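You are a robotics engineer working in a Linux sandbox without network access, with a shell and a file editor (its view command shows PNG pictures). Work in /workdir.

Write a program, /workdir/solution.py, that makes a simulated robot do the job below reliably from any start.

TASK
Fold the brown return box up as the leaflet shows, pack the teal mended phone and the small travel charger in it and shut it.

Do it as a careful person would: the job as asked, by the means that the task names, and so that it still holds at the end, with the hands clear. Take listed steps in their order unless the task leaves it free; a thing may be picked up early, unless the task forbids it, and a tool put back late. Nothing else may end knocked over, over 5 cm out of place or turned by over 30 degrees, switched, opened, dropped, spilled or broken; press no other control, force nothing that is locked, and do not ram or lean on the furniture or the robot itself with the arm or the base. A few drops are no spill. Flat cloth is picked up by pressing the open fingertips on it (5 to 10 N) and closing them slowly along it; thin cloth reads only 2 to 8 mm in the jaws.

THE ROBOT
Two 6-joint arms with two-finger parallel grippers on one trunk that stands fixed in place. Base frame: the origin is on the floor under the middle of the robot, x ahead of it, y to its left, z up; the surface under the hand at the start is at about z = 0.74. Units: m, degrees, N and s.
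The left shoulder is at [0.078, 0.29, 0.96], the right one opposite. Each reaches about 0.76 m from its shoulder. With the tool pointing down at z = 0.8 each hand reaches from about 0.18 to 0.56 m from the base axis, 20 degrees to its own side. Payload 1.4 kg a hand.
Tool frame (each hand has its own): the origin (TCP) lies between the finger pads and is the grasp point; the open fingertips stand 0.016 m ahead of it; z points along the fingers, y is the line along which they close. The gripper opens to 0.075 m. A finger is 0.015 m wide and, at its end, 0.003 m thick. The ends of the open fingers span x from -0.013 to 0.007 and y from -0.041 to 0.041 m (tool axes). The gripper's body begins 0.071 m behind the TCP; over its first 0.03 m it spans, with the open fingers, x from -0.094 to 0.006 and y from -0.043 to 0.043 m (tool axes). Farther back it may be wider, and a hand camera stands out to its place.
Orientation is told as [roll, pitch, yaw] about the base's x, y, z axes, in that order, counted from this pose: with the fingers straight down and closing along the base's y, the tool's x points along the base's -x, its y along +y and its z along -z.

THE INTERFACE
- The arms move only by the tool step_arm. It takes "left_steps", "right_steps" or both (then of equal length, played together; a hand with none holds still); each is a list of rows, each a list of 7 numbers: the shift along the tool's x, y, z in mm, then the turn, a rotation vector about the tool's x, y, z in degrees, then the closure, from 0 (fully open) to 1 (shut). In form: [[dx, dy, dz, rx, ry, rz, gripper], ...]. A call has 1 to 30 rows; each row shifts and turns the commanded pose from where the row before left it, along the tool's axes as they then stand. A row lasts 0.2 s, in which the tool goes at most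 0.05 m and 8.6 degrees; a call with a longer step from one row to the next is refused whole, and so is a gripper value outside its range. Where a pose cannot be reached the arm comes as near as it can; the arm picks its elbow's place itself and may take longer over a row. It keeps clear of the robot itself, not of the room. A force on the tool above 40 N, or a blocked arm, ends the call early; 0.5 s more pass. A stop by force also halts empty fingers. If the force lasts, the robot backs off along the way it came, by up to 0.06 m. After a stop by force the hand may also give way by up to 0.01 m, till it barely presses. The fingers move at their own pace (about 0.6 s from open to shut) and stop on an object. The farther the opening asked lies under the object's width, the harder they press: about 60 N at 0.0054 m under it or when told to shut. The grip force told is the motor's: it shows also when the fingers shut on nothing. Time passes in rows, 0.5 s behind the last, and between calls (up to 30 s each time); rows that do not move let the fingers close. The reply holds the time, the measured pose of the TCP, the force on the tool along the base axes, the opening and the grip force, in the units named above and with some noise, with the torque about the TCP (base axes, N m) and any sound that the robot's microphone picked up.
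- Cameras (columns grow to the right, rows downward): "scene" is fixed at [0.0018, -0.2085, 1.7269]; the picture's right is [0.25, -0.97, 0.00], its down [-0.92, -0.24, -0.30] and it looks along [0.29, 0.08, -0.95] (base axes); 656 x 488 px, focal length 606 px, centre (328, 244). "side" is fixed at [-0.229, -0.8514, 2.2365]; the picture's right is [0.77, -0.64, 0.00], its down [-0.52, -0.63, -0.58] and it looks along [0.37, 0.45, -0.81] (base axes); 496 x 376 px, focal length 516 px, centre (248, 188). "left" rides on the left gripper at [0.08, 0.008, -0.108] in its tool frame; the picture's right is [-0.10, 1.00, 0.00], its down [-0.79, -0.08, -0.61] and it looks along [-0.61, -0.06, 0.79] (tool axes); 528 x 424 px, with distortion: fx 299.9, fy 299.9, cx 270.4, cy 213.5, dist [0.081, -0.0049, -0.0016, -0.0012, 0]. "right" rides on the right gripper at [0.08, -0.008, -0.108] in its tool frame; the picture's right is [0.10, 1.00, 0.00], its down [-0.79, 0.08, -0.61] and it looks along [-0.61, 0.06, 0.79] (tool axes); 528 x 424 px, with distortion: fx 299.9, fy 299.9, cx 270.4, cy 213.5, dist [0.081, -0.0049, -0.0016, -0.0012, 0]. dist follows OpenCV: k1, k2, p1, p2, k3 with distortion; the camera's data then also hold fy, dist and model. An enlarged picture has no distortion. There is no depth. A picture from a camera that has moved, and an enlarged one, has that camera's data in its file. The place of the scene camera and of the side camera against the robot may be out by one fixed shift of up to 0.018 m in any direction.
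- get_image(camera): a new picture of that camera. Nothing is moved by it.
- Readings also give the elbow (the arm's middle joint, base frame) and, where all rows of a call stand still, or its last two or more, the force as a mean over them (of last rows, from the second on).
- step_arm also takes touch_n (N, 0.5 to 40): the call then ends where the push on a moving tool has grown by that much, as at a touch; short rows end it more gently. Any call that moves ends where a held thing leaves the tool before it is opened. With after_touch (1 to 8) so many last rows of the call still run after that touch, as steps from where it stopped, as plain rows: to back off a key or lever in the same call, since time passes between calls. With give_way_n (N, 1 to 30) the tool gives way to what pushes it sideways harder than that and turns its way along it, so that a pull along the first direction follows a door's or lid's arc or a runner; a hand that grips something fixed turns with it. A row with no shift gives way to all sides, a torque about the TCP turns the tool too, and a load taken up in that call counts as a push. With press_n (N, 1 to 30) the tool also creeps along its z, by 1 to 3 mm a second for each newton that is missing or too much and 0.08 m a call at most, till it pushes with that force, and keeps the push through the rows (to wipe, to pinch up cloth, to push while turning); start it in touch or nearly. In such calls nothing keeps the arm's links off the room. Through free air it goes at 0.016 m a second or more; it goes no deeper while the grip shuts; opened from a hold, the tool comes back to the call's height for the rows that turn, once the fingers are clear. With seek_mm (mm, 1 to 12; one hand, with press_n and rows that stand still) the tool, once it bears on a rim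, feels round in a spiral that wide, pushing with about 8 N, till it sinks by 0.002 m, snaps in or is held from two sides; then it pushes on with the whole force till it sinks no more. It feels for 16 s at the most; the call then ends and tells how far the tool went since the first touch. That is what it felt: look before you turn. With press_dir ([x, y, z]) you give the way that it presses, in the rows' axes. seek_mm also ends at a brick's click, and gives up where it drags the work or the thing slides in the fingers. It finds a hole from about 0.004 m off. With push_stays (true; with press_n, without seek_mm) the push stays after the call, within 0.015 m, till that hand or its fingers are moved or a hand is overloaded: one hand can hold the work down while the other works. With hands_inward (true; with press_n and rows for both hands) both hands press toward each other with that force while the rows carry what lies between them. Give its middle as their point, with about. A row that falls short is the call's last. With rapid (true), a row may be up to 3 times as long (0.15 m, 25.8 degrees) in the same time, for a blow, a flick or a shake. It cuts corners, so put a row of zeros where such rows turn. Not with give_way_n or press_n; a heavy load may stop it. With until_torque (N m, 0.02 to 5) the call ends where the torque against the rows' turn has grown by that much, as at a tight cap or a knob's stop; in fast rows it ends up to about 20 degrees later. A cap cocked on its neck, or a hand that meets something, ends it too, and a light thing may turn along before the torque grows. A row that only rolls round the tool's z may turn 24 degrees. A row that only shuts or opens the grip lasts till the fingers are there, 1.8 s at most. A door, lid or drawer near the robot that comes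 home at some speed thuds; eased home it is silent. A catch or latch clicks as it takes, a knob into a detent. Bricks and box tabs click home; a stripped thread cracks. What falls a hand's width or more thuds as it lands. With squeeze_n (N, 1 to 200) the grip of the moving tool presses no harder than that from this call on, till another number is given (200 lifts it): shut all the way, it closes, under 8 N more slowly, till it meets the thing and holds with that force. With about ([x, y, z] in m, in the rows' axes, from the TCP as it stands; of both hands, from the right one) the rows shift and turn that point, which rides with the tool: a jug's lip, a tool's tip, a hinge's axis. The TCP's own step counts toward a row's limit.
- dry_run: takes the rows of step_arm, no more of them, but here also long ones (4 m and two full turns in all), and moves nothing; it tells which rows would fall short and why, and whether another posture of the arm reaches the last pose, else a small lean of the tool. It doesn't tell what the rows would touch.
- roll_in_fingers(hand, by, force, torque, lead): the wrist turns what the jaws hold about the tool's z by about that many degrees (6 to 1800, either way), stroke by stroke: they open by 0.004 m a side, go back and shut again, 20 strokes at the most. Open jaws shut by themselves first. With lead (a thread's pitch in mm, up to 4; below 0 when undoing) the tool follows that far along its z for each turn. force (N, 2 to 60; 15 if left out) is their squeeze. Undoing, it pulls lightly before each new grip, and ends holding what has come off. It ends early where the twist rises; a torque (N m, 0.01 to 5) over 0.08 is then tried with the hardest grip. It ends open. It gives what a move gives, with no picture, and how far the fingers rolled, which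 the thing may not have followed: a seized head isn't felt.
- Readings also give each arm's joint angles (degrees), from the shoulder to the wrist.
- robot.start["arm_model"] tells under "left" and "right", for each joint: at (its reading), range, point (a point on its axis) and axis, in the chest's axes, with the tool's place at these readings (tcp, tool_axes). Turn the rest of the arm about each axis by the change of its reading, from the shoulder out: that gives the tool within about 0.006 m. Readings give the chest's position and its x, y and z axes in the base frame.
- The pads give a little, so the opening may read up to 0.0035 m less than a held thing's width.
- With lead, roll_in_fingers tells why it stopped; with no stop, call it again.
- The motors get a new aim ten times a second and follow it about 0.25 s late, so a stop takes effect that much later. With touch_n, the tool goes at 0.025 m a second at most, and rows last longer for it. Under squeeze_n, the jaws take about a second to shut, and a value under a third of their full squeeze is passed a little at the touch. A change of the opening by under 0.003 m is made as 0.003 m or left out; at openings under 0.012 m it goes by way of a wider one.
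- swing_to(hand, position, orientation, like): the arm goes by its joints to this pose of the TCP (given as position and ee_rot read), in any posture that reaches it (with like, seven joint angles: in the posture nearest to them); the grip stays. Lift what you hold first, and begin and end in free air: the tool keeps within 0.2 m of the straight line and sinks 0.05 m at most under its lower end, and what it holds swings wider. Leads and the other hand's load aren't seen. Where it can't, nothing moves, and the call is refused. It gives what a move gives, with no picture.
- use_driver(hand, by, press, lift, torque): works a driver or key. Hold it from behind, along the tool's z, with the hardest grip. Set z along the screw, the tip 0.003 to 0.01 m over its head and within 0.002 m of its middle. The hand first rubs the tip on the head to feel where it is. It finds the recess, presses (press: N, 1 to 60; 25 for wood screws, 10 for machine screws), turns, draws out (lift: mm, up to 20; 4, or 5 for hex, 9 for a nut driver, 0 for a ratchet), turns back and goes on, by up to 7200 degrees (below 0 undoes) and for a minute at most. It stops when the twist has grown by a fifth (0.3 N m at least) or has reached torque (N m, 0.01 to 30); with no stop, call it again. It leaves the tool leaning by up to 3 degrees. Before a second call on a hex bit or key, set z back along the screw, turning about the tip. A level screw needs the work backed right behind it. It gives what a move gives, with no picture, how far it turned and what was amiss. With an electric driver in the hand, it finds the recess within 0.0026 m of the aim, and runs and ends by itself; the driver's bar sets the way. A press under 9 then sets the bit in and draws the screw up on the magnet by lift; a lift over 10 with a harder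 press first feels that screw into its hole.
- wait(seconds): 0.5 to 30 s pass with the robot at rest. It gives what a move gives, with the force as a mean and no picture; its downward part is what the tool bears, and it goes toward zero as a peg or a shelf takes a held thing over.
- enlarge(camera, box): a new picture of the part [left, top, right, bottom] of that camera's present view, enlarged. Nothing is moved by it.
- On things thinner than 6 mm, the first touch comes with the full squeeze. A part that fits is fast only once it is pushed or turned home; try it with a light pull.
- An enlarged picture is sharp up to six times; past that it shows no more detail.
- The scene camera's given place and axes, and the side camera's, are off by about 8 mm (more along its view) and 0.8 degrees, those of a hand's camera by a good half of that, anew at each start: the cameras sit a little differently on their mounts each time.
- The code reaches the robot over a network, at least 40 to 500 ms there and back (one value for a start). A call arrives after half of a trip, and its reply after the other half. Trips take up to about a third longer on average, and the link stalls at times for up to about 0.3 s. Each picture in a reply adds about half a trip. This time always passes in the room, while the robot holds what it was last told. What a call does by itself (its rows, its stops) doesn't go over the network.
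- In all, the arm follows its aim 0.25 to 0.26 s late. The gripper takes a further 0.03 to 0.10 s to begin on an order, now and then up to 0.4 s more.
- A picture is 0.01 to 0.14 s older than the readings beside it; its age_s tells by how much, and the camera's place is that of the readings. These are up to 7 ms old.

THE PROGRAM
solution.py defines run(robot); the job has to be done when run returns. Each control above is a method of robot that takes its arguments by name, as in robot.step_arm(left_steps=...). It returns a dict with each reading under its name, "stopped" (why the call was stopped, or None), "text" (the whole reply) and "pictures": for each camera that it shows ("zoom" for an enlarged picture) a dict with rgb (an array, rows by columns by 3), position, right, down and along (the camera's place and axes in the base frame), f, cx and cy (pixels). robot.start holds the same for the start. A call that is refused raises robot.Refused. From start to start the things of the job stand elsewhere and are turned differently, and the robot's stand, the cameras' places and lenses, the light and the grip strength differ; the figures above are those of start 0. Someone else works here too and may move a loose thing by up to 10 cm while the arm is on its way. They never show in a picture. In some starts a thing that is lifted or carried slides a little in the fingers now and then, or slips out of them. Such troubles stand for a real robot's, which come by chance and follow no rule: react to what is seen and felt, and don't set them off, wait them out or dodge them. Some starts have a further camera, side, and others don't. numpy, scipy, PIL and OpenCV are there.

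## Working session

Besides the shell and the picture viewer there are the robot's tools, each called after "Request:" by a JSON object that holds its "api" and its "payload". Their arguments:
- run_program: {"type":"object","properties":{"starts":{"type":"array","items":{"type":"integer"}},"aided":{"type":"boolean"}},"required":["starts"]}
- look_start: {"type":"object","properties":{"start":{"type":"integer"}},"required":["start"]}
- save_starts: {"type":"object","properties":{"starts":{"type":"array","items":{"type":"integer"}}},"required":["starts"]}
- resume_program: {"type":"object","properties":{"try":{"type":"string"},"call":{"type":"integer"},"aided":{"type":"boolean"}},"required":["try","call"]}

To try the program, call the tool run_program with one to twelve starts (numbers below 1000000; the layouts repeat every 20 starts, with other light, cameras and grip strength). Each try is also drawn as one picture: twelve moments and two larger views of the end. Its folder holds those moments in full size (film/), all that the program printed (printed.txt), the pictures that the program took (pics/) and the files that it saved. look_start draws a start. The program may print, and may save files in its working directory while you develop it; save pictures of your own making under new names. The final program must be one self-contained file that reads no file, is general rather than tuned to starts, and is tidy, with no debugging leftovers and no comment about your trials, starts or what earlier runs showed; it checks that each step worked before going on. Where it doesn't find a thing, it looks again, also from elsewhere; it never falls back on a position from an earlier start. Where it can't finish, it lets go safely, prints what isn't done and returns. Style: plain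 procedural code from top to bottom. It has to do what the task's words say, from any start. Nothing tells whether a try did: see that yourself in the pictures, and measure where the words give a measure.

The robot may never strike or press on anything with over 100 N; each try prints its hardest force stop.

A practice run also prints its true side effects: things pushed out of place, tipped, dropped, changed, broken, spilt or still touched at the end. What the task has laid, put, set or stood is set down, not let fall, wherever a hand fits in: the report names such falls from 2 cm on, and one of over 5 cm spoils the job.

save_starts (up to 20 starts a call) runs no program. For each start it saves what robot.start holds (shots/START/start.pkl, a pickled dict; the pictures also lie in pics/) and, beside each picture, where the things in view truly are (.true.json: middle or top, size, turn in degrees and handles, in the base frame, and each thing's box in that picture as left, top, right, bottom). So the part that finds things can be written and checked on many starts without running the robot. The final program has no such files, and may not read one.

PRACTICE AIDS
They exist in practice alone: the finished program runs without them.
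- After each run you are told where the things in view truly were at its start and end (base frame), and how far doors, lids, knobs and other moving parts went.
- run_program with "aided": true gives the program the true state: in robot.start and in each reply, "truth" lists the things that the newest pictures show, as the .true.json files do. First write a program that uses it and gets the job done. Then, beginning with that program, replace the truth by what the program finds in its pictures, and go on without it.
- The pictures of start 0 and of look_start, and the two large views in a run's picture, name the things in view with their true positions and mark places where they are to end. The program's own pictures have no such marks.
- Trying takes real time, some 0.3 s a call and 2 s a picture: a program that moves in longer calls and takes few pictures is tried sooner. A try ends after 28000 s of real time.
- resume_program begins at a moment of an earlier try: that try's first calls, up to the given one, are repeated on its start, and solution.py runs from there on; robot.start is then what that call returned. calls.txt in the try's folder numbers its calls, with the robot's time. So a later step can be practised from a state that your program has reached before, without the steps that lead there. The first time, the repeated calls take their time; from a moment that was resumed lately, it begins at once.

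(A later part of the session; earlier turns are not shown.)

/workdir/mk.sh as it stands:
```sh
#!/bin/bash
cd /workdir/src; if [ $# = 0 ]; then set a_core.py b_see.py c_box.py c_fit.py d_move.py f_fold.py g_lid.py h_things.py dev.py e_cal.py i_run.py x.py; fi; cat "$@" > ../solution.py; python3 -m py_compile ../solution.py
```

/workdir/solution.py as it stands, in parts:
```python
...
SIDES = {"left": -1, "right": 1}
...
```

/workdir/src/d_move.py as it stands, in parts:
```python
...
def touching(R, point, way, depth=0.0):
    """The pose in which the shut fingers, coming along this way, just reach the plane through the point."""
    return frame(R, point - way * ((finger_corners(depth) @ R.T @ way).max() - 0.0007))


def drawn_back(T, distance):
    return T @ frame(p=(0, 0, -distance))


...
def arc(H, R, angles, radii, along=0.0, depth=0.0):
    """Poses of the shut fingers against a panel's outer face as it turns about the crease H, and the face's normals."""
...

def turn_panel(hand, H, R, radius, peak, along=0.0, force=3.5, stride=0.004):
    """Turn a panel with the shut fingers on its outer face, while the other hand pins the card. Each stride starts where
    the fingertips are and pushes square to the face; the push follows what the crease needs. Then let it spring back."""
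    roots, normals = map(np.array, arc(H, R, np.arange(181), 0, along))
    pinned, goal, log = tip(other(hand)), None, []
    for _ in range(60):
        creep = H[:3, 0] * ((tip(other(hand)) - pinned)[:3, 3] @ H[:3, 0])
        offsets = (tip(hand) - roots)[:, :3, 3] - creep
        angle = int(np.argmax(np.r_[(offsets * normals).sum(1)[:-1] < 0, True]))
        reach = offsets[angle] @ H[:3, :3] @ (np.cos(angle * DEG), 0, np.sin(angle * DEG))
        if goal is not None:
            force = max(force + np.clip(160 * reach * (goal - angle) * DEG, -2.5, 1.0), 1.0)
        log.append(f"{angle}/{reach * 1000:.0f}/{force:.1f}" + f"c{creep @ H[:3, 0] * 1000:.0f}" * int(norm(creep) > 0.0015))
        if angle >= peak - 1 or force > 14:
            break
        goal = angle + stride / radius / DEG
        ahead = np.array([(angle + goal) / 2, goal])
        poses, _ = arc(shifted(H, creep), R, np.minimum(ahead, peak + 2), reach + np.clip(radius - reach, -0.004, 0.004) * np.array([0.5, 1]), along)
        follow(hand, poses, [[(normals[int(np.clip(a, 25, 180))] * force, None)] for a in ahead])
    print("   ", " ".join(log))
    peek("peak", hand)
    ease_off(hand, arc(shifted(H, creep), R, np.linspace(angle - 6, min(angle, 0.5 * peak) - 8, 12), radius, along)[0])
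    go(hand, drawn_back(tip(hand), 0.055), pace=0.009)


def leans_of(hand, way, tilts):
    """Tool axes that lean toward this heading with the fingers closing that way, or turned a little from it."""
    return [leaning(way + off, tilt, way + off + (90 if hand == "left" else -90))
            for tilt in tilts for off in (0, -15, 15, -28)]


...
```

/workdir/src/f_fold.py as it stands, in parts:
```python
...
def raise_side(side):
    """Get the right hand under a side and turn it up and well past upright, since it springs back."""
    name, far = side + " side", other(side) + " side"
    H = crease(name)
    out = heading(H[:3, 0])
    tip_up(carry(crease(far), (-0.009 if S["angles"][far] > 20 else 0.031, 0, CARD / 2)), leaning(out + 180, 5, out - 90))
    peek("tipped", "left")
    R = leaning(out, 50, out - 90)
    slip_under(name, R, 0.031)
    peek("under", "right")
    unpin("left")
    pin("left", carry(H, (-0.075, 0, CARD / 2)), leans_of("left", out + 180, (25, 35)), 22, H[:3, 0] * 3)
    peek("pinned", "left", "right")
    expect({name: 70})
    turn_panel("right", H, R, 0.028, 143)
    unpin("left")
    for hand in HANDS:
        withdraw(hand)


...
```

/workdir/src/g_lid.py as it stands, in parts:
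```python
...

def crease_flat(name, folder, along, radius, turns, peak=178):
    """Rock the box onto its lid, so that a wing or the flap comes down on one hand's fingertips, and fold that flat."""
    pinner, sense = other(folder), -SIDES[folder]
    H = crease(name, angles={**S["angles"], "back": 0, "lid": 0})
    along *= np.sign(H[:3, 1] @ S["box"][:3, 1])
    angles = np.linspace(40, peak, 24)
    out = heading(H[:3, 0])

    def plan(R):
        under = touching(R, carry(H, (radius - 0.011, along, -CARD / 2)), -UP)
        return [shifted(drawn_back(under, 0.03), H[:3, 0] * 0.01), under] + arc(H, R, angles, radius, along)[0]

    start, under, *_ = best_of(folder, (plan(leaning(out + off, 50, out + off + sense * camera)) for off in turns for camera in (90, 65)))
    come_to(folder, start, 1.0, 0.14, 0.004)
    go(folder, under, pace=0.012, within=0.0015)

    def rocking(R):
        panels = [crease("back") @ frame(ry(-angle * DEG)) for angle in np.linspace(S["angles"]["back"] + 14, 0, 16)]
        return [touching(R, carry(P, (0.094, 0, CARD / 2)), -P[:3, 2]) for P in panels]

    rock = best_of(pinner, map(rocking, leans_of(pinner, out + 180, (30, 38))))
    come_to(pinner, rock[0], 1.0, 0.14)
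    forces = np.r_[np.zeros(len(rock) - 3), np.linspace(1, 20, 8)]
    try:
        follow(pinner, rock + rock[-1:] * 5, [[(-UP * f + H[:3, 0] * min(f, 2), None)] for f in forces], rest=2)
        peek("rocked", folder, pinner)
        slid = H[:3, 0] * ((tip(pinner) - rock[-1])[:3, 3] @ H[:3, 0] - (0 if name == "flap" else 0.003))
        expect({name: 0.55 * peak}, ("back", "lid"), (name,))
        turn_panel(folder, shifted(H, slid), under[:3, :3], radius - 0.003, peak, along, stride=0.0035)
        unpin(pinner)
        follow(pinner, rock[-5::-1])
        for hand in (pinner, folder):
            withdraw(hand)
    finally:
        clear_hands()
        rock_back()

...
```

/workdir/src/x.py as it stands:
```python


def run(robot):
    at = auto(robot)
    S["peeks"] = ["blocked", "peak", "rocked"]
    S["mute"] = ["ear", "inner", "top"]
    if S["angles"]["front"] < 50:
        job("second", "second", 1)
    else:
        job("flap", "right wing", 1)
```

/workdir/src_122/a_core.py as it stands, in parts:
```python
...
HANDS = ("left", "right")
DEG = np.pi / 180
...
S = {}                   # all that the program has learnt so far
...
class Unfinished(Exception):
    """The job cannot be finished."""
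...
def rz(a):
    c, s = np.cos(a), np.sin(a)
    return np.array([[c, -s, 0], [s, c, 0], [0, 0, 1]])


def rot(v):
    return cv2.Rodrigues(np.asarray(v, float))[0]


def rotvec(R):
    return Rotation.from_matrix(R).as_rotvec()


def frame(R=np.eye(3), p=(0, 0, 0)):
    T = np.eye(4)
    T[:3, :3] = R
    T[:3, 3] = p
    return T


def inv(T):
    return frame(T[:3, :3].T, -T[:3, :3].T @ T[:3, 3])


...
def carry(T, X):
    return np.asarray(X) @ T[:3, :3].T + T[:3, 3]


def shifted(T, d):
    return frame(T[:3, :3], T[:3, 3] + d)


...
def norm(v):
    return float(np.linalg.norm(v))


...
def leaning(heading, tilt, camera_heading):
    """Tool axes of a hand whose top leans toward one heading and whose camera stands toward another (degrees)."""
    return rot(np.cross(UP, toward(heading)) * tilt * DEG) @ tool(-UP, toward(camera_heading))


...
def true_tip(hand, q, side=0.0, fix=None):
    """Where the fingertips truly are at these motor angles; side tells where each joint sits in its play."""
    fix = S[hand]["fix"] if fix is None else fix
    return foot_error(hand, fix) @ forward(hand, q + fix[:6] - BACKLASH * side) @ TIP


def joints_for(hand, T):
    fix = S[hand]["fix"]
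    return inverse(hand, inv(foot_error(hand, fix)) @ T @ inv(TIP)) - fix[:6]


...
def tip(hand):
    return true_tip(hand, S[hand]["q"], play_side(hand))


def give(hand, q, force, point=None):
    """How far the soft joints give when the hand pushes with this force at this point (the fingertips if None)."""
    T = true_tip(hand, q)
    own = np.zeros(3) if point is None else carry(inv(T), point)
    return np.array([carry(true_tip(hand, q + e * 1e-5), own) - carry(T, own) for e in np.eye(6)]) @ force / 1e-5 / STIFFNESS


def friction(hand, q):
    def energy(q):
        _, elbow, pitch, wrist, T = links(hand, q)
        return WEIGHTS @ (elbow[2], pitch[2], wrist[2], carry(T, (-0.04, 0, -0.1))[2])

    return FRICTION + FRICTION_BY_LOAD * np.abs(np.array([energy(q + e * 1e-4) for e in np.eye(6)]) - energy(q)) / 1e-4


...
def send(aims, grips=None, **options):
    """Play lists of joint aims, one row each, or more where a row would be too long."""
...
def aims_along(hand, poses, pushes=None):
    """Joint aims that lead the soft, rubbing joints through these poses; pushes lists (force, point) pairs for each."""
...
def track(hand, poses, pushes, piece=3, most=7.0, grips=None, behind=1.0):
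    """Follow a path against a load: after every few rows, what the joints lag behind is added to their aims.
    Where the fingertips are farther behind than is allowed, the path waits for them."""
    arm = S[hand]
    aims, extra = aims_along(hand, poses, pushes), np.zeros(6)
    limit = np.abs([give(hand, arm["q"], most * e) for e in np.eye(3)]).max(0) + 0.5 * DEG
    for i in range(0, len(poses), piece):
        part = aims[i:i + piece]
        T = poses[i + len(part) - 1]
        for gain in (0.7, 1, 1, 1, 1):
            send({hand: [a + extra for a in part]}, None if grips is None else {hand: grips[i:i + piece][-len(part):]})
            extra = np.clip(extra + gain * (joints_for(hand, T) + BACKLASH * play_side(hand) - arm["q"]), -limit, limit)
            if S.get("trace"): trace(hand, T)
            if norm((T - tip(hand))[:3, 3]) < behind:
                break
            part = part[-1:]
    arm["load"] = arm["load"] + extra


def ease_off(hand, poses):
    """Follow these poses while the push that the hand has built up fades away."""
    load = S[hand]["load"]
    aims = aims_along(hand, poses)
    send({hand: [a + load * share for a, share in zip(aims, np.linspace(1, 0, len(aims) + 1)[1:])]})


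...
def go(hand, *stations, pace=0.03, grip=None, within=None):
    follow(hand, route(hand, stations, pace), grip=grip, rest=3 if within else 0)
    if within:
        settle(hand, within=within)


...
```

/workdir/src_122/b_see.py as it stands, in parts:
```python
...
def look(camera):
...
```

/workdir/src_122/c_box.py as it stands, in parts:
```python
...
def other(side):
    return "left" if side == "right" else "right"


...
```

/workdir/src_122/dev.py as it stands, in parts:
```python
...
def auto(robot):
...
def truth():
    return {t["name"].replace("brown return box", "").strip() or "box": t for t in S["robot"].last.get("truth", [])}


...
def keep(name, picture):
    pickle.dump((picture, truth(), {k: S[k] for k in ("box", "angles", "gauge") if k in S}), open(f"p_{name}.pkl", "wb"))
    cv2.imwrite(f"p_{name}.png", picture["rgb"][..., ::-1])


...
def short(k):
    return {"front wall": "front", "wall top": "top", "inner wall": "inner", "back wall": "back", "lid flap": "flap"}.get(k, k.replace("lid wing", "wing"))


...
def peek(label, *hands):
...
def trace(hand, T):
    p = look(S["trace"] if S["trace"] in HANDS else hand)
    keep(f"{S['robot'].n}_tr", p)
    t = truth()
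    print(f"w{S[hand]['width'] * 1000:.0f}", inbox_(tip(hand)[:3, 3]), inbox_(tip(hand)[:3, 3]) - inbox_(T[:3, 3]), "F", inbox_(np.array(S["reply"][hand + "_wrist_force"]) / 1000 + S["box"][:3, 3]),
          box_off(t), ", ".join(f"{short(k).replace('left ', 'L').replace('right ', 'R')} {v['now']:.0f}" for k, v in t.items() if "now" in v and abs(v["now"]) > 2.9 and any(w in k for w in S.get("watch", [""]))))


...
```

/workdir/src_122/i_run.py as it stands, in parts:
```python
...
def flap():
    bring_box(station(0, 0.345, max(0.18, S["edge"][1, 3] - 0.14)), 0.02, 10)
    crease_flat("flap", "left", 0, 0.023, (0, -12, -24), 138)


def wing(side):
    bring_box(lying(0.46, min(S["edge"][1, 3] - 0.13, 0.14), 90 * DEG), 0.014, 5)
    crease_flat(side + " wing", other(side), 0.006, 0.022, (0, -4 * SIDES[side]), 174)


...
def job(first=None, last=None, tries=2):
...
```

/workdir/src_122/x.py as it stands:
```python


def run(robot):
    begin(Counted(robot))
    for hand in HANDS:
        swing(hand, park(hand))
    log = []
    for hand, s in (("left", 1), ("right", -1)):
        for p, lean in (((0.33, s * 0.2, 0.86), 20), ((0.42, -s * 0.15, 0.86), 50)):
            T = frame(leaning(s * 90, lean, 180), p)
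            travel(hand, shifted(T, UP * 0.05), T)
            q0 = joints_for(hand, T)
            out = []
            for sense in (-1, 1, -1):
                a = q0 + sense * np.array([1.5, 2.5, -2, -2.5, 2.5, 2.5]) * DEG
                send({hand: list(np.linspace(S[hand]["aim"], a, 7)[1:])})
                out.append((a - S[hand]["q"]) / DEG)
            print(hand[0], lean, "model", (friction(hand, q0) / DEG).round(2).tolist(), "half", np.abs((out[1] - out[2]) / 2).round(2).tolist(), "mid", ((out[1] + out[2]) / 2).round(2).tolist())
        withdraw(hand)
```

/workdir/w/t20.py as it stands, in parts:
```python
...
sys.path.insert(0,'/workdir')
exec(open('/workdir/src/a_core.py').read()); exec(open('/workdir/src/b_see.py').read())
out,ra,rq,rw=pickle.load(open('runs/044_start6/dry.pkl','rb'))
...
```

Request:
{"api": "resume_program", "payload": {"try": "115_start8", "call": 464, "aided": true}}

```text
start 8: the program ran to its end; ended at 1011 s after 120 calls; force stops 0; side effects: none; picture: runs/124_start8/film.png
truly, at the start (base frame, m): brown return box middle [0.536, 0.14, 0.747], turned 144.0 degrees; teal mended phone middle [0.603, -0.223, 0.754], turned 87.0 degrees; brown return box inside top [0.535, 0.139, 0.749], turned 144.0 degrees; small travel charger middle [0.392, -0.221, 0.757], turned -114.0 degrees; brown return box right front ear middle [0.502, 0.266, 0.747], turned to -0.0 degrees (shut 90.0, open 0.0); brown return box right side middle [0.454, 0.2, 0.747], turned to 0.0 degrees (shut 90.0, open 0.0); brown return box right back ear middle [0.407, 0.134, 0.747], turned to 0.0 degrees (shut 90.0, open 0.0); brown return box wall top middle [0.597, 0.224, 0.747], turned to -0.0 degrees (shut 90.0, open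 0.0); brown return box front wall middle [0.583, 0.206, 0.747], turned to -0.0 degrees (shut 90.0, open 0.0); brown return box inner wall middle [0.61, 0.243, 0.747], turned to -0.0 degrees (shut 90.0, open 0.0); brown return box right lid wing middle [0.368, 0.064, 0.747], turned to 0.0 degrees (shut 90.0, open 0.0)
truly, at the end (base frame, m): brown return box middle [0.459, 0.097, 0.747], turned 91.0 degrees; teal mended phone middle [0.603, -0.223, 0.754], turned 87.0 degrees; brown return box inside top [0.458, 0.097, 0.749], turned 91.0 degrees; small travel charger middle [0.392, -0.221, 0.757], turned -114.0 degrees; brown return box right lid wing middle [0.32, 0.187, 0.808], turned to 1.5 degrees (shut 90.0, open 0.0); brown return box lid flap middle [0.287, 0.095, 0.856], turned to 79.7 degrees (shut 90.0, open 0.0); brown return box right back ear middle [0.401, 0.156, 0.767], turned to 91.7 degrees (shut 90.0, open 0.0); brown return box lid middle [0.322, 0.096, 0.806], turned to 6.1 degrees (shut 90.0, open 0.0); brown return box right side middle [0.458, 0.179, 0.767], turned to 88.6 degrees (shut 90.0, open 0.0)
truly, parts that move: brown return box right front ear turns from 90 (shut) to 0 (open) degrees: -0 at the start, -4.4 to 143.9 on the way, 89.5 at the end; brown return box right side turns from 90 (shut) to 0 (open) degrees: 0 at the start, -1.4 to 135.4 on the way, 88.6 at the end; brown return box right back ear turns from 90 (shut) to 0 (open) degrees: 0 at the start, -1.6 to 168.8 on the way, 91.7 at the end; brown return box wall top turns from 90 (shut) to 0 (open) degrees: -0 at the start, -0.2 to 98.3 on the way, 79.5 at the end; brown return box front wall turns from 90 (shut) to 0 (open) degrees: -0 at the start, -0.9 to 91.6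 on the way, 89.3 at the end; brown return box inner wall turns from 90 (shut) to 0 (open) degrees: -0 at the start, -0 to 109.1 on the way, 99.3 at the end; brown return box right lid wing turns from 90 (shut) to 0 (open) degrees: 0 at the start, 0 to 1.5 on the way, 1.5 at the end; brown return box back wall turns from 90 (shut) to 0 (open) degrees: -0 at the start, -1.3 to 88.4 on the way, 34.4 at the end
rocked l[  2 231  -6] w0 Fz-3 r[ -1 151  -5] w0 Fz22 box+0+18-1t44 | bk 36, fr 89, Lside 88, lid 7, flap 27, Rside 89 
    0/22/3.5 3/22/3.9 7/21/4.3 12/20/4.6 18/20/4.8 24/19/5.0 31/18/5.2 37/19/5.4 40/18/5.7 41/18/6.2 42/18/6.6 43/18/7.1 45/18/7.5 53/18/7.6 60/18/7.7 70/18/7.7 94/22/6.9 123/27/5.5 144/26/4.7
peak l[ -3 190  16] w0 Fz4 box+0+18+0t44 | bk 37, fr 89, Lside 88, lid 7, flap 149, Rside 89 
518 flap 345,44,-1 flap 76(80)
535 move t 454,80,89
rocked r[-95 171  -5] w0 Fz-3 l[  4 156  -6] w0 Fz20 box+14+16+1t50 | bk 36, fr 89, Lwing 24, Lside 88, lid 7, flap 80, Rside 89 
    0/25/3.5 3/26/4.1 6/26/4.6 9/26/5.2 9/26/5.9 11/26/6.5 13/25/7.1 17/24/7.6 35/22/7.1 58/19/6.5 90/25/5.0 118/35/3.3 136/33/2.6 152/26/2.2 180/14/1.5
peak r[-55 170   1] w0 Fz2 box+15+15+2t48 | bk 35, fr 89, Lwing 38, Lside 88, lid 6, flap 80, Rside 89 
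584 left w 462,95,90 Lwing 40
NOT DONE: could not left wing
```

```bash
cd /workdir && python3 - <<'EOF'
p='src/d_move.py'; s=open(p).read()
s=s.replace('''        log.append(f"{angle}/{reach * 1000:.0f}/{force:.1f}" + f"c{creep @ H[:3, 0] * 1000:.0f}" * int(norm(creep) > 0.0015))
''','''        polar(hand, H, f"{angle}/{reach * 1000:.0f}/{force:.1f}" + f"c{creep @ H[:3, 0] * 1000:.0f}" * int(norm(creep) > 0.0015))
''').replace('''    print("   ", " ".join(log))
''','''    print()
''').replace("pinned, goal, log = tip(other(hand)), None, []","pinned, goal = tip(other(hand)), None")
open(p,'w').write(s)
p='src/dev.py'; s=open(p).read()
s+='''

def polar(hand, H, label):
    if not S.get("trace"):
        return print(label, end=" ")
    keep(f"{S['robot'].n}_tr", look(hand))
    t = {short(k): v for k, v in truth().items()}
    name = S["touched"][-1][0]
    q = S[hand]["q"]; T = true_tip(hand, q)
    J = np.array([np.r_[(true_tip(hand, q + e * 1e-5) - T)[:3, 3], rotvec(true_tip(hand, q + e * 1e-5)[:3, :3] @ T[:3, :3].T)] for e in np.eye(6)]) / 1e-5
    rest = (S[hand]["aim"] - q - S[hand]["load"]) / friction(hand, q)
    if name in t:
        a = t[name]["now"] * DEG
        c = carry(inv(H), carry(S["gauge"], t[name]["centre"])) * 1000
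        half = 19.7 if "side" in name else 15.8
        p = carry(inv(H), tip(hand)[:3, 3]) * 1000
        root = c - half * np.array([np.cos(a), 0, np.sin(a)])
        label += f" true {a / DEG:.0f} r{(p - root) @ (np.cos(a), 0, np.sin(a)):.0f} n{(p - root) @ (-np.sin(a), 0, np.cos(a)):.0f} root {root[0]:.0f},{root[2]:.0f}"
    print(label, np.int32(np.round(rest[:5] * 10)))
'''
open(p,'w').write(s)
s=open('src/x.py').read().replace('    S["mute"]','    S["trace"] = True\n    S["mute"]')
s=s.replace('job("flap", "right wing", 1)','job("flap", "left wing", 1)')
open('src/x.py','w').write(s)
EOF
./mk.sh
```

```text
(no output)
```

Request:
{"api": "resume_program", "payload": {"try": "115_start5", "call": 134, "aided": true}}

```text
start 5: the program ran to its end; ended at 274 s after 64 calls; force stops 0; side effects: none; picture: runs/125_start5/film.png
truly, at the start (base frame, m): brown return box middle [0.481, 0.249, 0.747], turned 134.0 degrees; teal mended phone middle [0.525, -0.035, 0.754], turned 40.0 degrees; brown return box inside top [0.479, 0.248, 0.749], turned 134.0 degrees; small travel charger middle [0.305, -0.094, 0.757], turned -83.0 degrees; brown return box right side middle [0.41, 0.321, 0.747], turned to 0.0 degrees (shut 90.0, open 0.0); brown return box right back ear middle [0.352, 0.265, 0.747], turned to 0.0 degrees (shut 90.0, open 0.0); brown return box right front ear middle [0.469, 0.379, 0.747], turned to -0.0 degrees (shut 90.0, open 0.0); brown return box right lid wing middle [0.303, 0.202, 0.747], turned to 0.0 degrees (shut 90.0, open 0.0)
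truly, at the end (base frame, m): brown return box middle [0.393, 0.305, 0.747], turned -88.0 degrees; teal mended phone middle [0.525, -0.035, 0.754], turned 40.0 degrees; brown return box inside top [0.395, 0.305, 0.749], turned -88.0 degrees; small travel charger middle [0.305, -0.094, 0.757], turned -83.0 degrees; brown return box left front ear middle [0.308, 0.391, 0.766], turned to -0.7 degrees (shut 90.0, open 0.0); brown return box left side middle [0.39, 0.393, 0.766], turned to 69.2 degrees (shut 90.0, open 0.0); brown return box inner wall middle [0.266, 0.301, 0.748], turned to 0.2 degrees (shut 90.0, open 0.0); brown return box wall top middle [0.289, 0.302, 0.748], turned to 0.4 degrees (shut 90.0, open 0.0); brown return box front wall middle [0.312, 0.302, 0.748], turned to 0.2 degrees (shut 90.0, open 0.0); brown return box left back ear middle [0.471, 0.395, 0.765], turned to -0.7 degrees (shut 90.0, open 0.0); brown return box right front ear middle [0.313, 0.205, 0.759], turned to 1.0 degrees (shut 90.0, open 0.0); brown return box back wall middle [0.474, 0.307, 0.747], turned to -0.0 degrees (shut 90.0, open 0.0); brown return box right side middle [0.396, 0.207, 0.759], turned to 36.7 degrees (shut 90.0, open 0.0); brown return box left lid wing middle [0.55, 0.4, 0.748], turned to 1.4 degrees (shut 90.0, open 0.0); brown return box right back ear middle [0.476, 0.21, 0.759], turned to 0.2 degrees (shut 90.0, open 0.0); brown return box lid middle [0.55, 0.309, 0.747], turned to 0.0 degrees (shut 90.0, open 0.0)
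truly, parts that move: brown return box right side turns from 90 (shut) to 0 (open) degrees: 0 at the start, 0 to 85.7 on the way, 36.7 at the end; brown return box right back ear turns from 90 (shut) to 0 (open) degrees: 0 at the start, 0 to 0.2 on the way, 0.2 at the end; brown return box right front ear turns from 90 (shut) to 0 (open) degrees: -0 at the start, -0 to 1.1 on the way, 1 at the end; brown return box right lid wing turns from 90 (shut) to 0 (open) degrees: 0 at the start, 0 to 0 on the way, 0 at the end; brown return box left front ear turns from 90 (shut) to 0 (open) degrees: -0.7 at the start, -0.7 to -0.7 on the way, -0.7 at the end; brown return box left side turns from 90 (shut) to 0 (open) degrees: 69.5 at the start, 69.2 to 69.5 on the way, 69.2 at the end; brown return box inner wall turns from 90 (shut) to 0 (open) degrees: 0.2 at the start, 0.2 to 0.2 on the way, 0.2 at the end; brown return box wall top turns from 90 (shut) to 0 (open) degrees: 0.4 at the start, 0.4 to 0.4 on the way, 0.4 at the end
0/35/3.5 true 11 r35 n-10 root -1,-0 [  1   8 -12   9   1]
4/33/3.9 true 10 r34 n-7 root -1,0 [ 19 -12  -8   5  15]
4/34/4.7 true 11 r34 n-7 root -1,-0 [ 22  -7 -15  10  14]
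5/34/5.3 true 11 r34 n-6 root -1,-0 [ 22  -6 -15   8  14]
6/33/6.0 true 12 r33 n-6 root -1,-0 [ 22  -5 -15   9  14]
10/33/6.4 true 15 r33 n-5 root -1,-0 [ 22  -4 -12   4  14]
11/33/7.0 true 16 r33 n-6 root -2,0 [ 23  -1 -15  10  16]
13/33/7.6c-2 true 16 r33 n-5 root -2,0 [ 24   1 -19  13  16]
20/32/7.7c-2 true 23 r32 n-5 root -2,-0 [ 24   4 -17  13  20]
36/31/7.0c-2 true 36 r31 n-3 root -2,0 [ 27  11 -10  17  36]
62/30/5.5c-2 true 59 r31 n-1 root -2,-0 [ 10  12 -11  37  33]
88/36/3.8c-2 true 86 r36 n-1 root -2,-0 [-6 13 -6 31 16]
111/40/2.1c-2 true 40 r16 n37 root -3,-0 [-21  12 -19  45  15]
121/32/2.0c-3 true 40 r7 n32 root -3,-0 [ -1   8 -12  19   8]
142/24/1.1c-3 true 40 r-3 n24 root -3,-0 [-6  6 -7 -4 -7]

peak r[61 -3 16] w0 Fz1 box-3+1+0t0 | Lside 69, Rside 40 
198 second 383,311,-88 Rside 36(37)
NOT DONE: could not second
```

Request:
{"api": "resume_program", "payload": {"try": "115_start8", "call": 464, "aided": true}}

```text
start 8: the program ran to its end; ended at 935 s after 91 calls; force stops 0; side effects: none; picture: runs/126_start8/film.png
truly, at the start (base frame, m): brown return box middle [0.536, 0.14, 0.747], turned 144.0 degrees; teal mended phone middle [0.603, -0.223, 0.754], turned 87.0 degrees; brown return box inside top [0.535, 0.139, 0.749], turned 144.0 degrees; small travel charger middle [0.392, -0.221, 0.757], turned -114.0 degrees; brown return box right front ear middle [0.502, 0.266, 0.747], turned to -0.0 degrees (shut 90.0, open 0.0); brown return box right side middle [0.454, 0.2, 0.747], turned to 0.0 degrees (shut 90.0, open 0.0); brown return box right back ear middle [0.407, 0.134, 0.747], turned to 0.0 degrees (shut 90.0, open 0.0); brown return box wall top middle [0.597, 0.224, 0.747], turned to -0.0 degrees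 (shut 90.0, open 0.0); brown return box front wall middle [0.583, 0.206, 0.747], turned to -0.0 degrees (shut 90.0, open 0.0); brown return box inner wall middle [0.61, 0.243, 0.747], turned to -0.0 degrees (shut 90.0, open 0.0); brown return box right lid wing middle [0.368, 0.064, 0.747], turned to 0.0 degrees (shut 90.0, open 0.0)
truly, at the end (base frame, m): brown return box middle [0.344, 0.044, 0.747], turned -1.0 degrees; teal mended phone middle [0.603, -0.223, 0.754], turned 87.0 degrees; brown return box inside top [0.344, 0.046, 0.749], turned -1.0 degrees; small travel charger middle [0.392, -0.221, 0.757], turned -114.0 degrees; brown return box lid flap middle [0.346, 0.221, 0.863], turned to 43.7 degrees (shut 90.0, open 0.0); brown return box left lid wing middle [0.254, 0.182, 0.811], turned to 1.1 degrees (shut 90.0, open 0.0); brown return box lid middle [0.346, 0.179, 0.809], turned to 7.0 degrees (shut 90.0, open 0.0); brown return box right lid wing middle [0.437, 0.179, 0.811], turned to 0.1 degrees (shut 90.0, open 0.0); brown return box left back ear middle [0.285, 0.102, 0.767], turned to 92.1 degrees (shut 90.0, open 0.0); brown return box back wall middle [0.345, 0.122, 0.759], turned to 36.0 degrees (shut 90.0, open 0.0)
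truly, parts that move: brown return box right front ear turns from 90 (shut) to 0 (open) degrees: -0 at the start, -0 to -0 on the way, -0 at the end; brown return box right side turns from 90 (shut) to 0 (open) degrees: 0 at the start, 0 to 88.6 on the way, 88.6 at the end; brown return box right back ear turns from 90 (shut) to 0 (open) degrees: 0 at the start, 0 to 92.2 on the way, 91.9 at the end; brown return box wall top turns from 90 (shut) to 0 (open) degrees: -0 at the start, -0 to 79.5 on the way, 79.5 at the end; brown return box front wall turns from 90 (shut) to 0 (open) degrees: -0 at the start, -0 to 89.3 on the way, 89.3 at the end; brown return box inner wall turns from 90 (shut) to 0 (open) degrees: -0 at the start, -0 to 99.3 on the way, 99.3 at the end; brown return box right lid wing turns from 90 (shut) to 0 (open) degrees: 0 at the start, 0 to 0.1 on the way, 0.1 at the end; brown return box lid flap turns from 90 (shut) to 0 (open) degrees: 1.4 at the start, 1.4 to 112 on the way, 43.7 at the end
rocked l[  2 229  -7] w0 Fz-4 r[ -2 151  -5] w0 Fz22 box-1+18-1t44 | bk 37, fr 89, Lside 88, lid 7, flap 30, Rside 89 
0/20/3.5 true 30 r11 n-14 root 4,-0 [-10 -15   4  18  21]
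6/21/3.7 true 34 r13 n-10 root 5,-0 [  9 -10  -8  20  10]
10/21/4.1 true 35 r13 n-8 root 5,-1 [ -3 -12   3  17   7]
13/20/4.5 true 37 r14 n-8 root 5,0 [  2 -12   9  20  -7]
16/21/4.9 true 38 r14 n-8 root 5,-0 [  2 -13   0  18  -9]
20/20/5.2 true 40 r15 n-6 root 5,-1 [-11 -14   5  12  -9]
27/20/5.4 true 44 r15 n-5 root 5,-0 [-15 -13  13  11 -11]
37/18/5.4 true 50 r15 n-3 root 5,-0 [ -9 -14  13  10 -12]
39/18/5.8 true 50 r15 n-3 root 5,-1 [-17 -16  11  17 -12]
39/18/6.3 true 51 r15 n-3 root 5,-1 [-18 -17  13  15 -11]
41/18/6.7 true 53 r15 n-2 root 6,-1 [-17 -17  13  15 -12]
44/18/7.1 true 55 r14 n-3 root 5,-0 [-14 -17  13  14 -11]
49/18/7.3 true 61 r14 n-2 root 6,-0 [-11 -16  15  12 -10]
52/18/7.7 true 64 r16 n-2 root 5,-1 [-17 -15  10  15  -9]
56/18/8.0 true 69 r15 n-2 root 5,-0 [-18 -16  12  12  -8]
64/17/8.1 true 76 r16 n-2 root 5,-1 [-11 -16  14   5  -6]
86/21/7.4 true 112 r21 n-6 root 6,-1 [ -3 -15  13 -20 -14]
126/35/4.9 true 55 r10 n37 root 5,-0 [ 30 -19  -2 -35 -57]
154/30/3.4 true 55 r-5 n34 root 5,-0 [  5  -3   1   5 -12]

peak l[ -6 183  15] w0 Fz1 box+0+18-1t44 | bk 37, fr 89, Lside 88, lid 7, flap 55, Rside 89 
541 flap m87/100 345,44,-1 bk 30(36) lid 24(7!) flap 14(44!)
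542 flap m82/100 344,43,-1 ERR [-1.7  0.5  0.2] bk 30(36) lid 24(7!) flap 12(44!)
548 flap m86/100 345,44,-1 ERR [-0.9  2.   0.5] bk 30(36) lid 24(7!) flap 12(44!)
549 flap m82/100 344,43,-1 bk 30(36) lid 24(7!) flap 13(44!)
555 flap m87/100 345,43,-1 bk 18(36!) lid 36(7!) flap 15(44!) Lwing 10(1!)
NOT DONE: the box is not to be made out
```

```bash
cd /workdir && python3 - <<'EOF'
p='src/d_move.py'; s=open(p).read()
a=s.index('def turn_panel'); b=s.index('def leans_of(hand')
s=s[:a]+'''def panel_way(H, R, length, first, peak, along=0.0):
    """Poses and pushes for turning a panel of this length from the first angle and radius on. The hand begins with the axes R
    and rights itself as the panel rises, so that the panel's edge rides on the fingers and cannot slip off them."""
    poses, pushes = [], []
    for angle in np.r_[np.arange(first[0], peak, 4.5), peak, peak]:
        radius = np.interp(angle, (first[0], 55, 100, 140), (first[1], length - 0.016, length - 0.016, length - 0.012))
        righted = rot(H[:3, 1] * -np.interp(angle, (25, 95), (0, 60)) * DEG) @ R
        (T,), (normal,) = arc(H, righted, [angle], radius, along, length - radius)
        poses.append(T)
        pushes.append([(normal * np.interp(angle, (20, 45, 105, 125), (4.5, 3, 3, 4.5)) - H[:3, 0] * np.interp(angle, (25, 60), (2, 0)), None)])
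    return poses, pushes


def turn_panel(hand, poses, pushes):
    """Turn a panel far past its mark, let it spring back and draw the hand away."""
    track(hand, poses, pushes, most=5)
    print()
    peek("peak", hand)
    ease_off(hand, poses[-4:len(poses) // 4:-1])
    go(hand, drawn_back(tip(hand), 0.05), pace=0.009)


'''+s[b:]
open(p,'w').write(s)
p='src/f_fold.py'; s=open(p).read()
s=s.replace('turn_panel("right", H, R, 0.028, 143)','S["H"] = H\n    turn_panel("right", *panel_way(shifted(H, -H[:3, 0] * 0.002), R, 0.0395, (10, 0.031), 143))')
s=s.replace('leans_of("left", out + 180, (25, 35)), 22','leans_of("left", out + 180, (35, 42)), 22')
open(p,'w').write(s)
p='src/g_lid.py'; s=open(p).read()
s=s.replace("turn_panel(folder, shifted(H, slid), under[:3, :3], radius - 0.003, peak, along, stride=0.0035)",'S["H"] = H\n        turn_panel(folder, *panel_way(shifted(H, slid), under[:3, :3], 0.0315, (28, 0.013), peak, along))')
s=s.replace("    angles = np.linspace(40, peak, 24)\n","").replace("under] + arc(H, R, angles, radius, along)[0]","under] + panel_way(H, R, 0.0315, (28, 0.013), peak, along)[0]")
s=s.replace("touching(R, carry(H, (radius - 0.011, along","touching(R, carry(H, (0.011, along").replace("def crease_flat(name, folder, along, radius, turns, peak=178)","def crease_flat(name, folder, along, turns, peak)")
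s=s.replace("leans_of(pinner, out + 180, (30, 38))","leans_of(pinner, out + 180, (36, 42))")
open(p,'w').write(s)
p='src/i_run.py'; s=open(p).read()
s=s.replace('0, 0.023, (0, -12, -24), 138)','0, (0, -12, -24), 142)').replace('0.006, 0.022, (0, -4 * SIDES[side]), 174)','0.006, (0, -4 * SIDES[side]), 168)')
open(p,'w').write(s)
p='src/a_core.py'; s=open(p).read()
s=s.replace('if S.get("trace"): trace(hand, T)','''if S.get("trace") == "polar" and "H" in S: polar(hand, S["H"], str(np.int32(np.round((tip(hand) - T)[:3, 3] @ S["H"][:3, :3] * 1000))))
            elif S.get("trace") in HANDS: trace(hand, T)''')
open(p,'w').write(s)
s=open('src/dev.py').read().replace("print(label, np.int32(np.round(rest[:5] * 10)))","print(label)")
open('src/dev.py','w').write(s)
s=open('src/x.py').read().replace('S["trace"] = True','S["trace"] = "polar"').replace('job("flap", "left wing", 1)','job("flap", "right wing", 1)')
open('src/x.py','w').write(s)
EOF
./mk.sh; python3 - <<'EOF'
import sys; sys.path.insert(0,'/workdir')
from solution import *
H=frame(rz(-90*DEG),(0.4,0.2,0.747))
poses,pushes=panel_way(H,leaning(-90,50,180),0.0395,(10,0.031),143)
for T in poses[::4]: print(carry(inv(H),T[:3,3])*1000, np.round(T[:3,2]*100))
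EOF
```

```text
[32.   0.  -2.8] [ -0.  77. -64.]
[28.4  0.   6.2] [ -0.  74. -68.]
[23.5  0.  12.1] [ -0.  53. -85.]
[17.9  0.  17.4] [ -0.  29. -96.]
[10.9  0.  22.2] [  -0.    2. -100.]
[ 1.7  0.  24.2] [  0. -17. -98.]
[-9.3  0.  23.7] [  0. -17. -98.]
[-17.7   0.   20.7] [  0. -17. -98.]
```

Request:
{"api": "resume_program", "payload": {"try": "115_start5", "call": 134, "aided": true}}

```text
start 5: the program ran to its end; ended at 275 s after 56 calls; force stops 0; side effects: none; picture: runs/127_start5/film.png
truly, at the start (base frame, m): brown return box middle [0.481, 0.249, 0.747], turned 134.0 degrees; teal mended phone middle [0.525, -0.035, 0.754], turned 40.0 degrees; brown return box inside top [0.479, 0.248, 0.749], turned 134.0 degrees; small travel charger middle [0.305, -0.094, 0.757], turned -83.0 degrees; brown return box right side middle [0.41, 0.321, 0.747], turned to 0.0 degrees (shut 90.0, open 0.0); brown return box right back ear middle [0.352, 0.265, 0.747], turned to 0.0 degrees (shut 90.0, open 0.0); brown return box right front ear middle [0.469, 0.379, 0.747], turned to -0.0 degrees (shut 90.0, open 0.0); brown return box right lid wing middle [0.303, 0.202, 0.747], turned to 0.0 degrees (shut 90.0, open 0.0)
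truly, at the end (base frame, m): brown return box middle [0.393, 0.31, 0.747], turned -90.0 degrees; teal mended phone middle [0.525, -0.035, 0.754], turned 40.0 degrees; brown return box inside top [0.395, 0.31, 0.749], turned -90.0 degrees; small travel charger middle [0.305, -0.094, 0.757], turned -83.0 degrees; brown return box left front ear middle [0.311, 0.399, 0.766], turned to -0.7 degrees (shut 90.0, open 0.0); brown return box left side middle [0.393, 0.399, 0.766], turned to 69.1 degrees (shut 90.0, open 0.0); brown return box inner wall middle [0.266, 0.31, 0.748], turned to 0.2 degrees (shut 90.0, open 0.0); brown return box wall top middle [0.289, 0.31, 0.748], turned to 0.4 degrees (shut 90.0, open 0.0); brown return box front wall middle [0.312, 0.31, 0.747], turned to 0.0 degrees (shut 90.0, open 0.0); brown return box left back ear middle [0.474, 0.399, 0.765], turned to -0.7 degrees (shut 90.0, open 0.0); brown return box right front ear middle [0.31, 0.216, 0.762], turned to 0.9 degrees (shut 90.0, open 0.0); brown return box right side middle [0.393, 0.215, 0.762], turned to 47.2 degrees (shut 90.0, open 0.0); brown return box back wall middle [0.474, 0.31, 0.747], turned to -0.0 degrees (shut 90.0, open 0.0); brown return box left lid wing middle [0.553, 0.401, 0.748], turned to 1.3 degrees (shut 90.0, open 0.0); brown return box right back ear middle [0.473, 0.215, 0.762], turned to 0.2 degrees (shut 90.0, open 0.0); brown return box lid middle [0.55, 0.31, 0.748], turned to 0.1 degrees (shut 90.0, open 0.0)
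truly, parts that move: brown return box right side turns from 90 (shut) to 0 (open) degrees: 0 at the start, 0 to 87.3 on the way, 47.2 at the end; brown return box right back ear turns from 90 (shut) to 0 (open) degrees: 0 at the start, 0 to 0.2 on the way, 0.2 at the end; brown return box right front ear turns from 90 (shut) to 0 (open) degrees: -0 at the start, -0 to 1.1 on the way, 0.9 at the end; brown return box right lid wing turns from 90 (shut) to 0 (open) degrees: 0 at the start, 0 to 0 on the way, 0 at the end; brown return box left front ear turns from 90 (shut) to 0 (open) degrees: -0.7 at the start, -0.7 to -0.7 on the way, -0.7 at the end; brown return box left side turns from 90 (shut) to 0 (open) degrees: 69.5 at the start, 69.1 to 69.5 on the way, 69.1 at the end; brown return box inner wall turns from 90 (shut) to 0 (open) degrees: 0.2 at the start, 0.2 to 0.2 on the way, 0.2 at the end; brown return box wall top turns from 90 (shut) to 0 (open) degrees: 0.4 at the start, 0.4 to 0.4 on the way, 0.4 at the end
[ 2  2 -1] true 13 r32 n-7 root -2,0
[1 2 3] true 30 r31 n-5 root -3,-0
[-10   2  14] true 64 r30 n-1 root -3,-0
[1 2 6] true 54 r30 n-5 root -4,-0
[ 15  -1 -11] true 28 r32 n-7 root -3,0
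[ 23  -3 -23] true 23 r32 n-14 root -5,-0
[ 30  -4 -25] true 22 r32 n-13 root -5,0
[ 7 -6  1] true 80 r25 n0 root -6,0
[ 10 -28 -24] true 87 r-1 n-2 root -7,-0
[ 15 -26 -20] true 87 r-0 n-0 root -7,-0
[ 17 -27 -21] true 87 r-2 n-2 root -7,-0

peak r[ 76 -27  -2] w0 Fz6 box-8+0-1t0 | Lside 69, Rside 86 
190 second 382,316,-89 Rside 47(47)
NOT DONE: could not second
```

Request:
{"api": "resume_program", "payload": {"try": "115_start8", "call": 464, "aided": true}}

```text
start 8: the program ran to its end; ended at 1009 s after 132 calls; force stops 0; side effects: none; picture: runs/128_start8/film.png
truly, at the start (base frame, m): brown return box middle [0.536, 0.14, 0.747], turned 144.0 degrees; teal mended phone middle [0.603, -0.223, 0.754], turned 87.0 degrees; brown return box inside top [0.535, 0.139, 0.749], turned 144.0 degrees; small travel charger middle [0.392, -0.221, 0.757], turned -114.0 degrees; brown return box right front ear middle [0.502, 0.266, 0.747], turned to -0.0 degrees (shut 90.0, open 0.0); brown return box right side middle [0.454, 0.2, 0.747], turned to 0.0 degrees (shut 90.0, open 0.0); brown return box right back ear middle [0.407, 0.134, 0.747], turned to 0.0 degrees (shut 90.0, open 0.0); brown return box wall top middle [0.597, 0.224, 0.747], turned to -0.0 degrees (shut 90.0, open 0.0); brown return box front wall middle [0.583, 0.206, 0.747], turned to -0.0 degrees (shut 90.0, open 0.0); brown return box inner wall middle [0.61, 0.243, 0.747], turned to -0.0 degrees (shut 90.0, open 0.0); brown return box right lid wing middle [0.368, 0.064, 0.747], turned to 0.0 degrees (shut 90.0, open 0.0)
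truly, at the end (base frame, m): brown return box middle [0.464, 0.1, 0.747], turned 92.0 degrees; teal mended phone middle [0.603, -0.223, 0.754], turned 87.0 degrees; brown return box inside top [0.462, 0.1, 0.749], turned 92.0 degrees; small travel charger middle [0.392, -0.221, 0.757], turned -114.0 degrees; brown return box right lid wing middle [0.324, 0.187, 0.811], turned to 1.4 degrees (shut 90.0, open 0.0); brown return box lid flap middle [0.296, 0.094, 0.859], turned to 81.2 degrees (shut 90.0, open 0.0); brown return box right back ear middle [0.404, 0.158, 0.767], turned to 91.4 degrees (shut 90.0, open 0.0); brown return box lid middle [0.329, 0.095, 0.809], turned to 6.1 degrees (shut 90.0, open 0.0); brown return box right side middle [0.461, 0.182, 0.767], turned to 88.6 degrees (shut 90.0, open 0.0)
truly, parts that move: brown return box right front ear turns from 90 (shut) to 0 (open) degrees: -0 at the start, -0 to -0 on the way, -0 at the end; brown return box right side turns from 90 (shut) to 0 (open) degrees: 0 at the start, 0 to 88.7 on the way, 88.6 at the end; brown return box right back ear turns from 90 (shut) to 0 (open) degrees: 0 at the start, 0 to 92.2 on the way, 91.4 at the end; brown return box wall top turns from 90 (shut) to 0 (open) degrees: -0 at the start, -0 to 79.5 on the way, 79.5 at the end; brown return box front wall turns from 90 (shut) to 0 (open) degrees: -0 at the start, -0 to 89.3 on the way, 89.3 at the end; brown return box inner wall turns from 90 (shut) to 0 (open) degrees: -0 at the start, -0 to 99.3 on the way, 99.3 at the end; brown return box right lid wing turns from 90 (shut) to 0 (open) degrees: 0 at the start, 0 to 1.5 on the way, 1.4 at the end; brown return box lid flap turns from 90 (shut) to 0 (open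) degrees: 1.4 at the start, 1.4 to 142.2 on the way, 81.2 at the end
rocked l[  3 231  -5] w0 Fz-5 r[ -3 151  -4] w0 Fz21 box+0+19-1t44 | bk 37, fr 89, Lside 88, lid 8, flap 31, Rside 89 
[-4 -3  5] true 58 r9 n-4 root 0,-1
[ 0 -3 -2] true 60 r9 n-7 root 1,-0
[ 2 -3 -4] true 72 r9 n-8 root 1,-0
[ 1 -1 -2] true 88 r12 n-5 root 1,-0
[1 0 1] true 99 r17 n-5 root 1,-1
[4 0 0] true 109 r17 n-3 root 2,-0
[3 1 2] true 120 r20 n-2 root 2,-0
[4 1 0] true 132 r21 n-1 root 1,-0
[2 2 1] true 140 r24 n-0 root 2,-0
[1 2 1] true 142 r25 n0 root 2,-0

peak l[ -2 196  15] w0 Fz2 box+0+19-1t44 | bk 37, fr 89, Lside 88, lid 7, flap 142, Rside 89 
521 flap 345,45,-1 ERR [-0.7  2.2  0.2] flap 78(83)
538 move t m94/100 458,84,90
rocked r[-97 173  -7] w0 Fz-2 l[  2 154  -5] w0 Fz23 box+11+15+2t49 | bk 36, fr 89, Lwing 23, Lside 88, lid 6, flap 82, Rside 89 
[ 5 -6  0] true 21 r28 n-13 root -9,-4
[ 7 -6 -7] true 21 r32 n-14 root -10,-4
[ 8 -6 -4] true 27 r33 n-9 root -9,-4
[-41  15  12] true 9 r-13 n29 root -10,-3
[-14   4   1] true 9 r9 n18 root -10,-3
[ 3  0 -1] true 9 r19 n17 root -10,-3
SHORT ['right row 3 (row 3: the arm would meet the other arm; short by 0.005 m and 0.0 degrees)']
[ 5  1 -1] true 9 r11 n19 root -10,-3
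SHORT ['right row 1 (row 1: the arm would meet the other arm; short by 0.012 m and 2.0 degrees)']
[12  1  1] true 9 r11 n19 root -10,-3
SHORT ['right row 1 (row 1: the arm would meet the other arm; short by 0.02 m and 3.0 degrees)']
SHORT ['left row 1 (row 1: the arm would meet the other arm; short by 0.01 m and 1.0 degrees)']
SHORT ['left row 1 (row 1: the arm would meet the other arm; short by 0.032 m and 1.0 degrees)']
SHORT ['right row 4 (row 4: joint 4 at its end (1 is at the shoulder); short by 0.005 m and 0.0 degrees)']
Could not left wing this time: a hand could not get to its place
596 left w 466,97,92 Lwing 16
NOT DONE: could not left wing
```

```bash
cd /workdir && cat > src/x.py <<'EOF'


def run(robot):
    at = auto(robot)
    S["peeks"] = ["blocked", "peak", "rocked"]
    S["mute"] = ["ear", "inner", "top"]
    global turn_panel
    def turn_panel(hand, poses, pushes):
        print(np.round(friction(hand, S[hand]["q"]) / DEG, 2))
        aims = aims_along(hand, poses, pushes)
        for i in range(0, len(poses), 2):
            send({hand: aims[i:i + 2]})
            T = poses[min(i + 1, len(poses) - 1)]
            q = S[hand]["q"]
            load = sum(give(hand, q, *p) for p in pushes[min(i + 1, len(poses) - 1)])
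            f = lambda v: " ".join(f"{x:.1f}" for x in v[:5] / DEG)
            polar(hand, S["H"], str(np.int32(np.round((tip(hand) - T)[:3, 3] @ S["H"][:3, :3] * 1000))) + " err " + f(q - joints_for(hand, T)) + " | aim-q " + f(S[hand]["aim"] - q) + " | load " + f(load))
        raise Unfinished("test")
    S["trace"] = "polar"
    job("second", "second", 1)
EOF
./mk.sh
```

```text
(no output)
```

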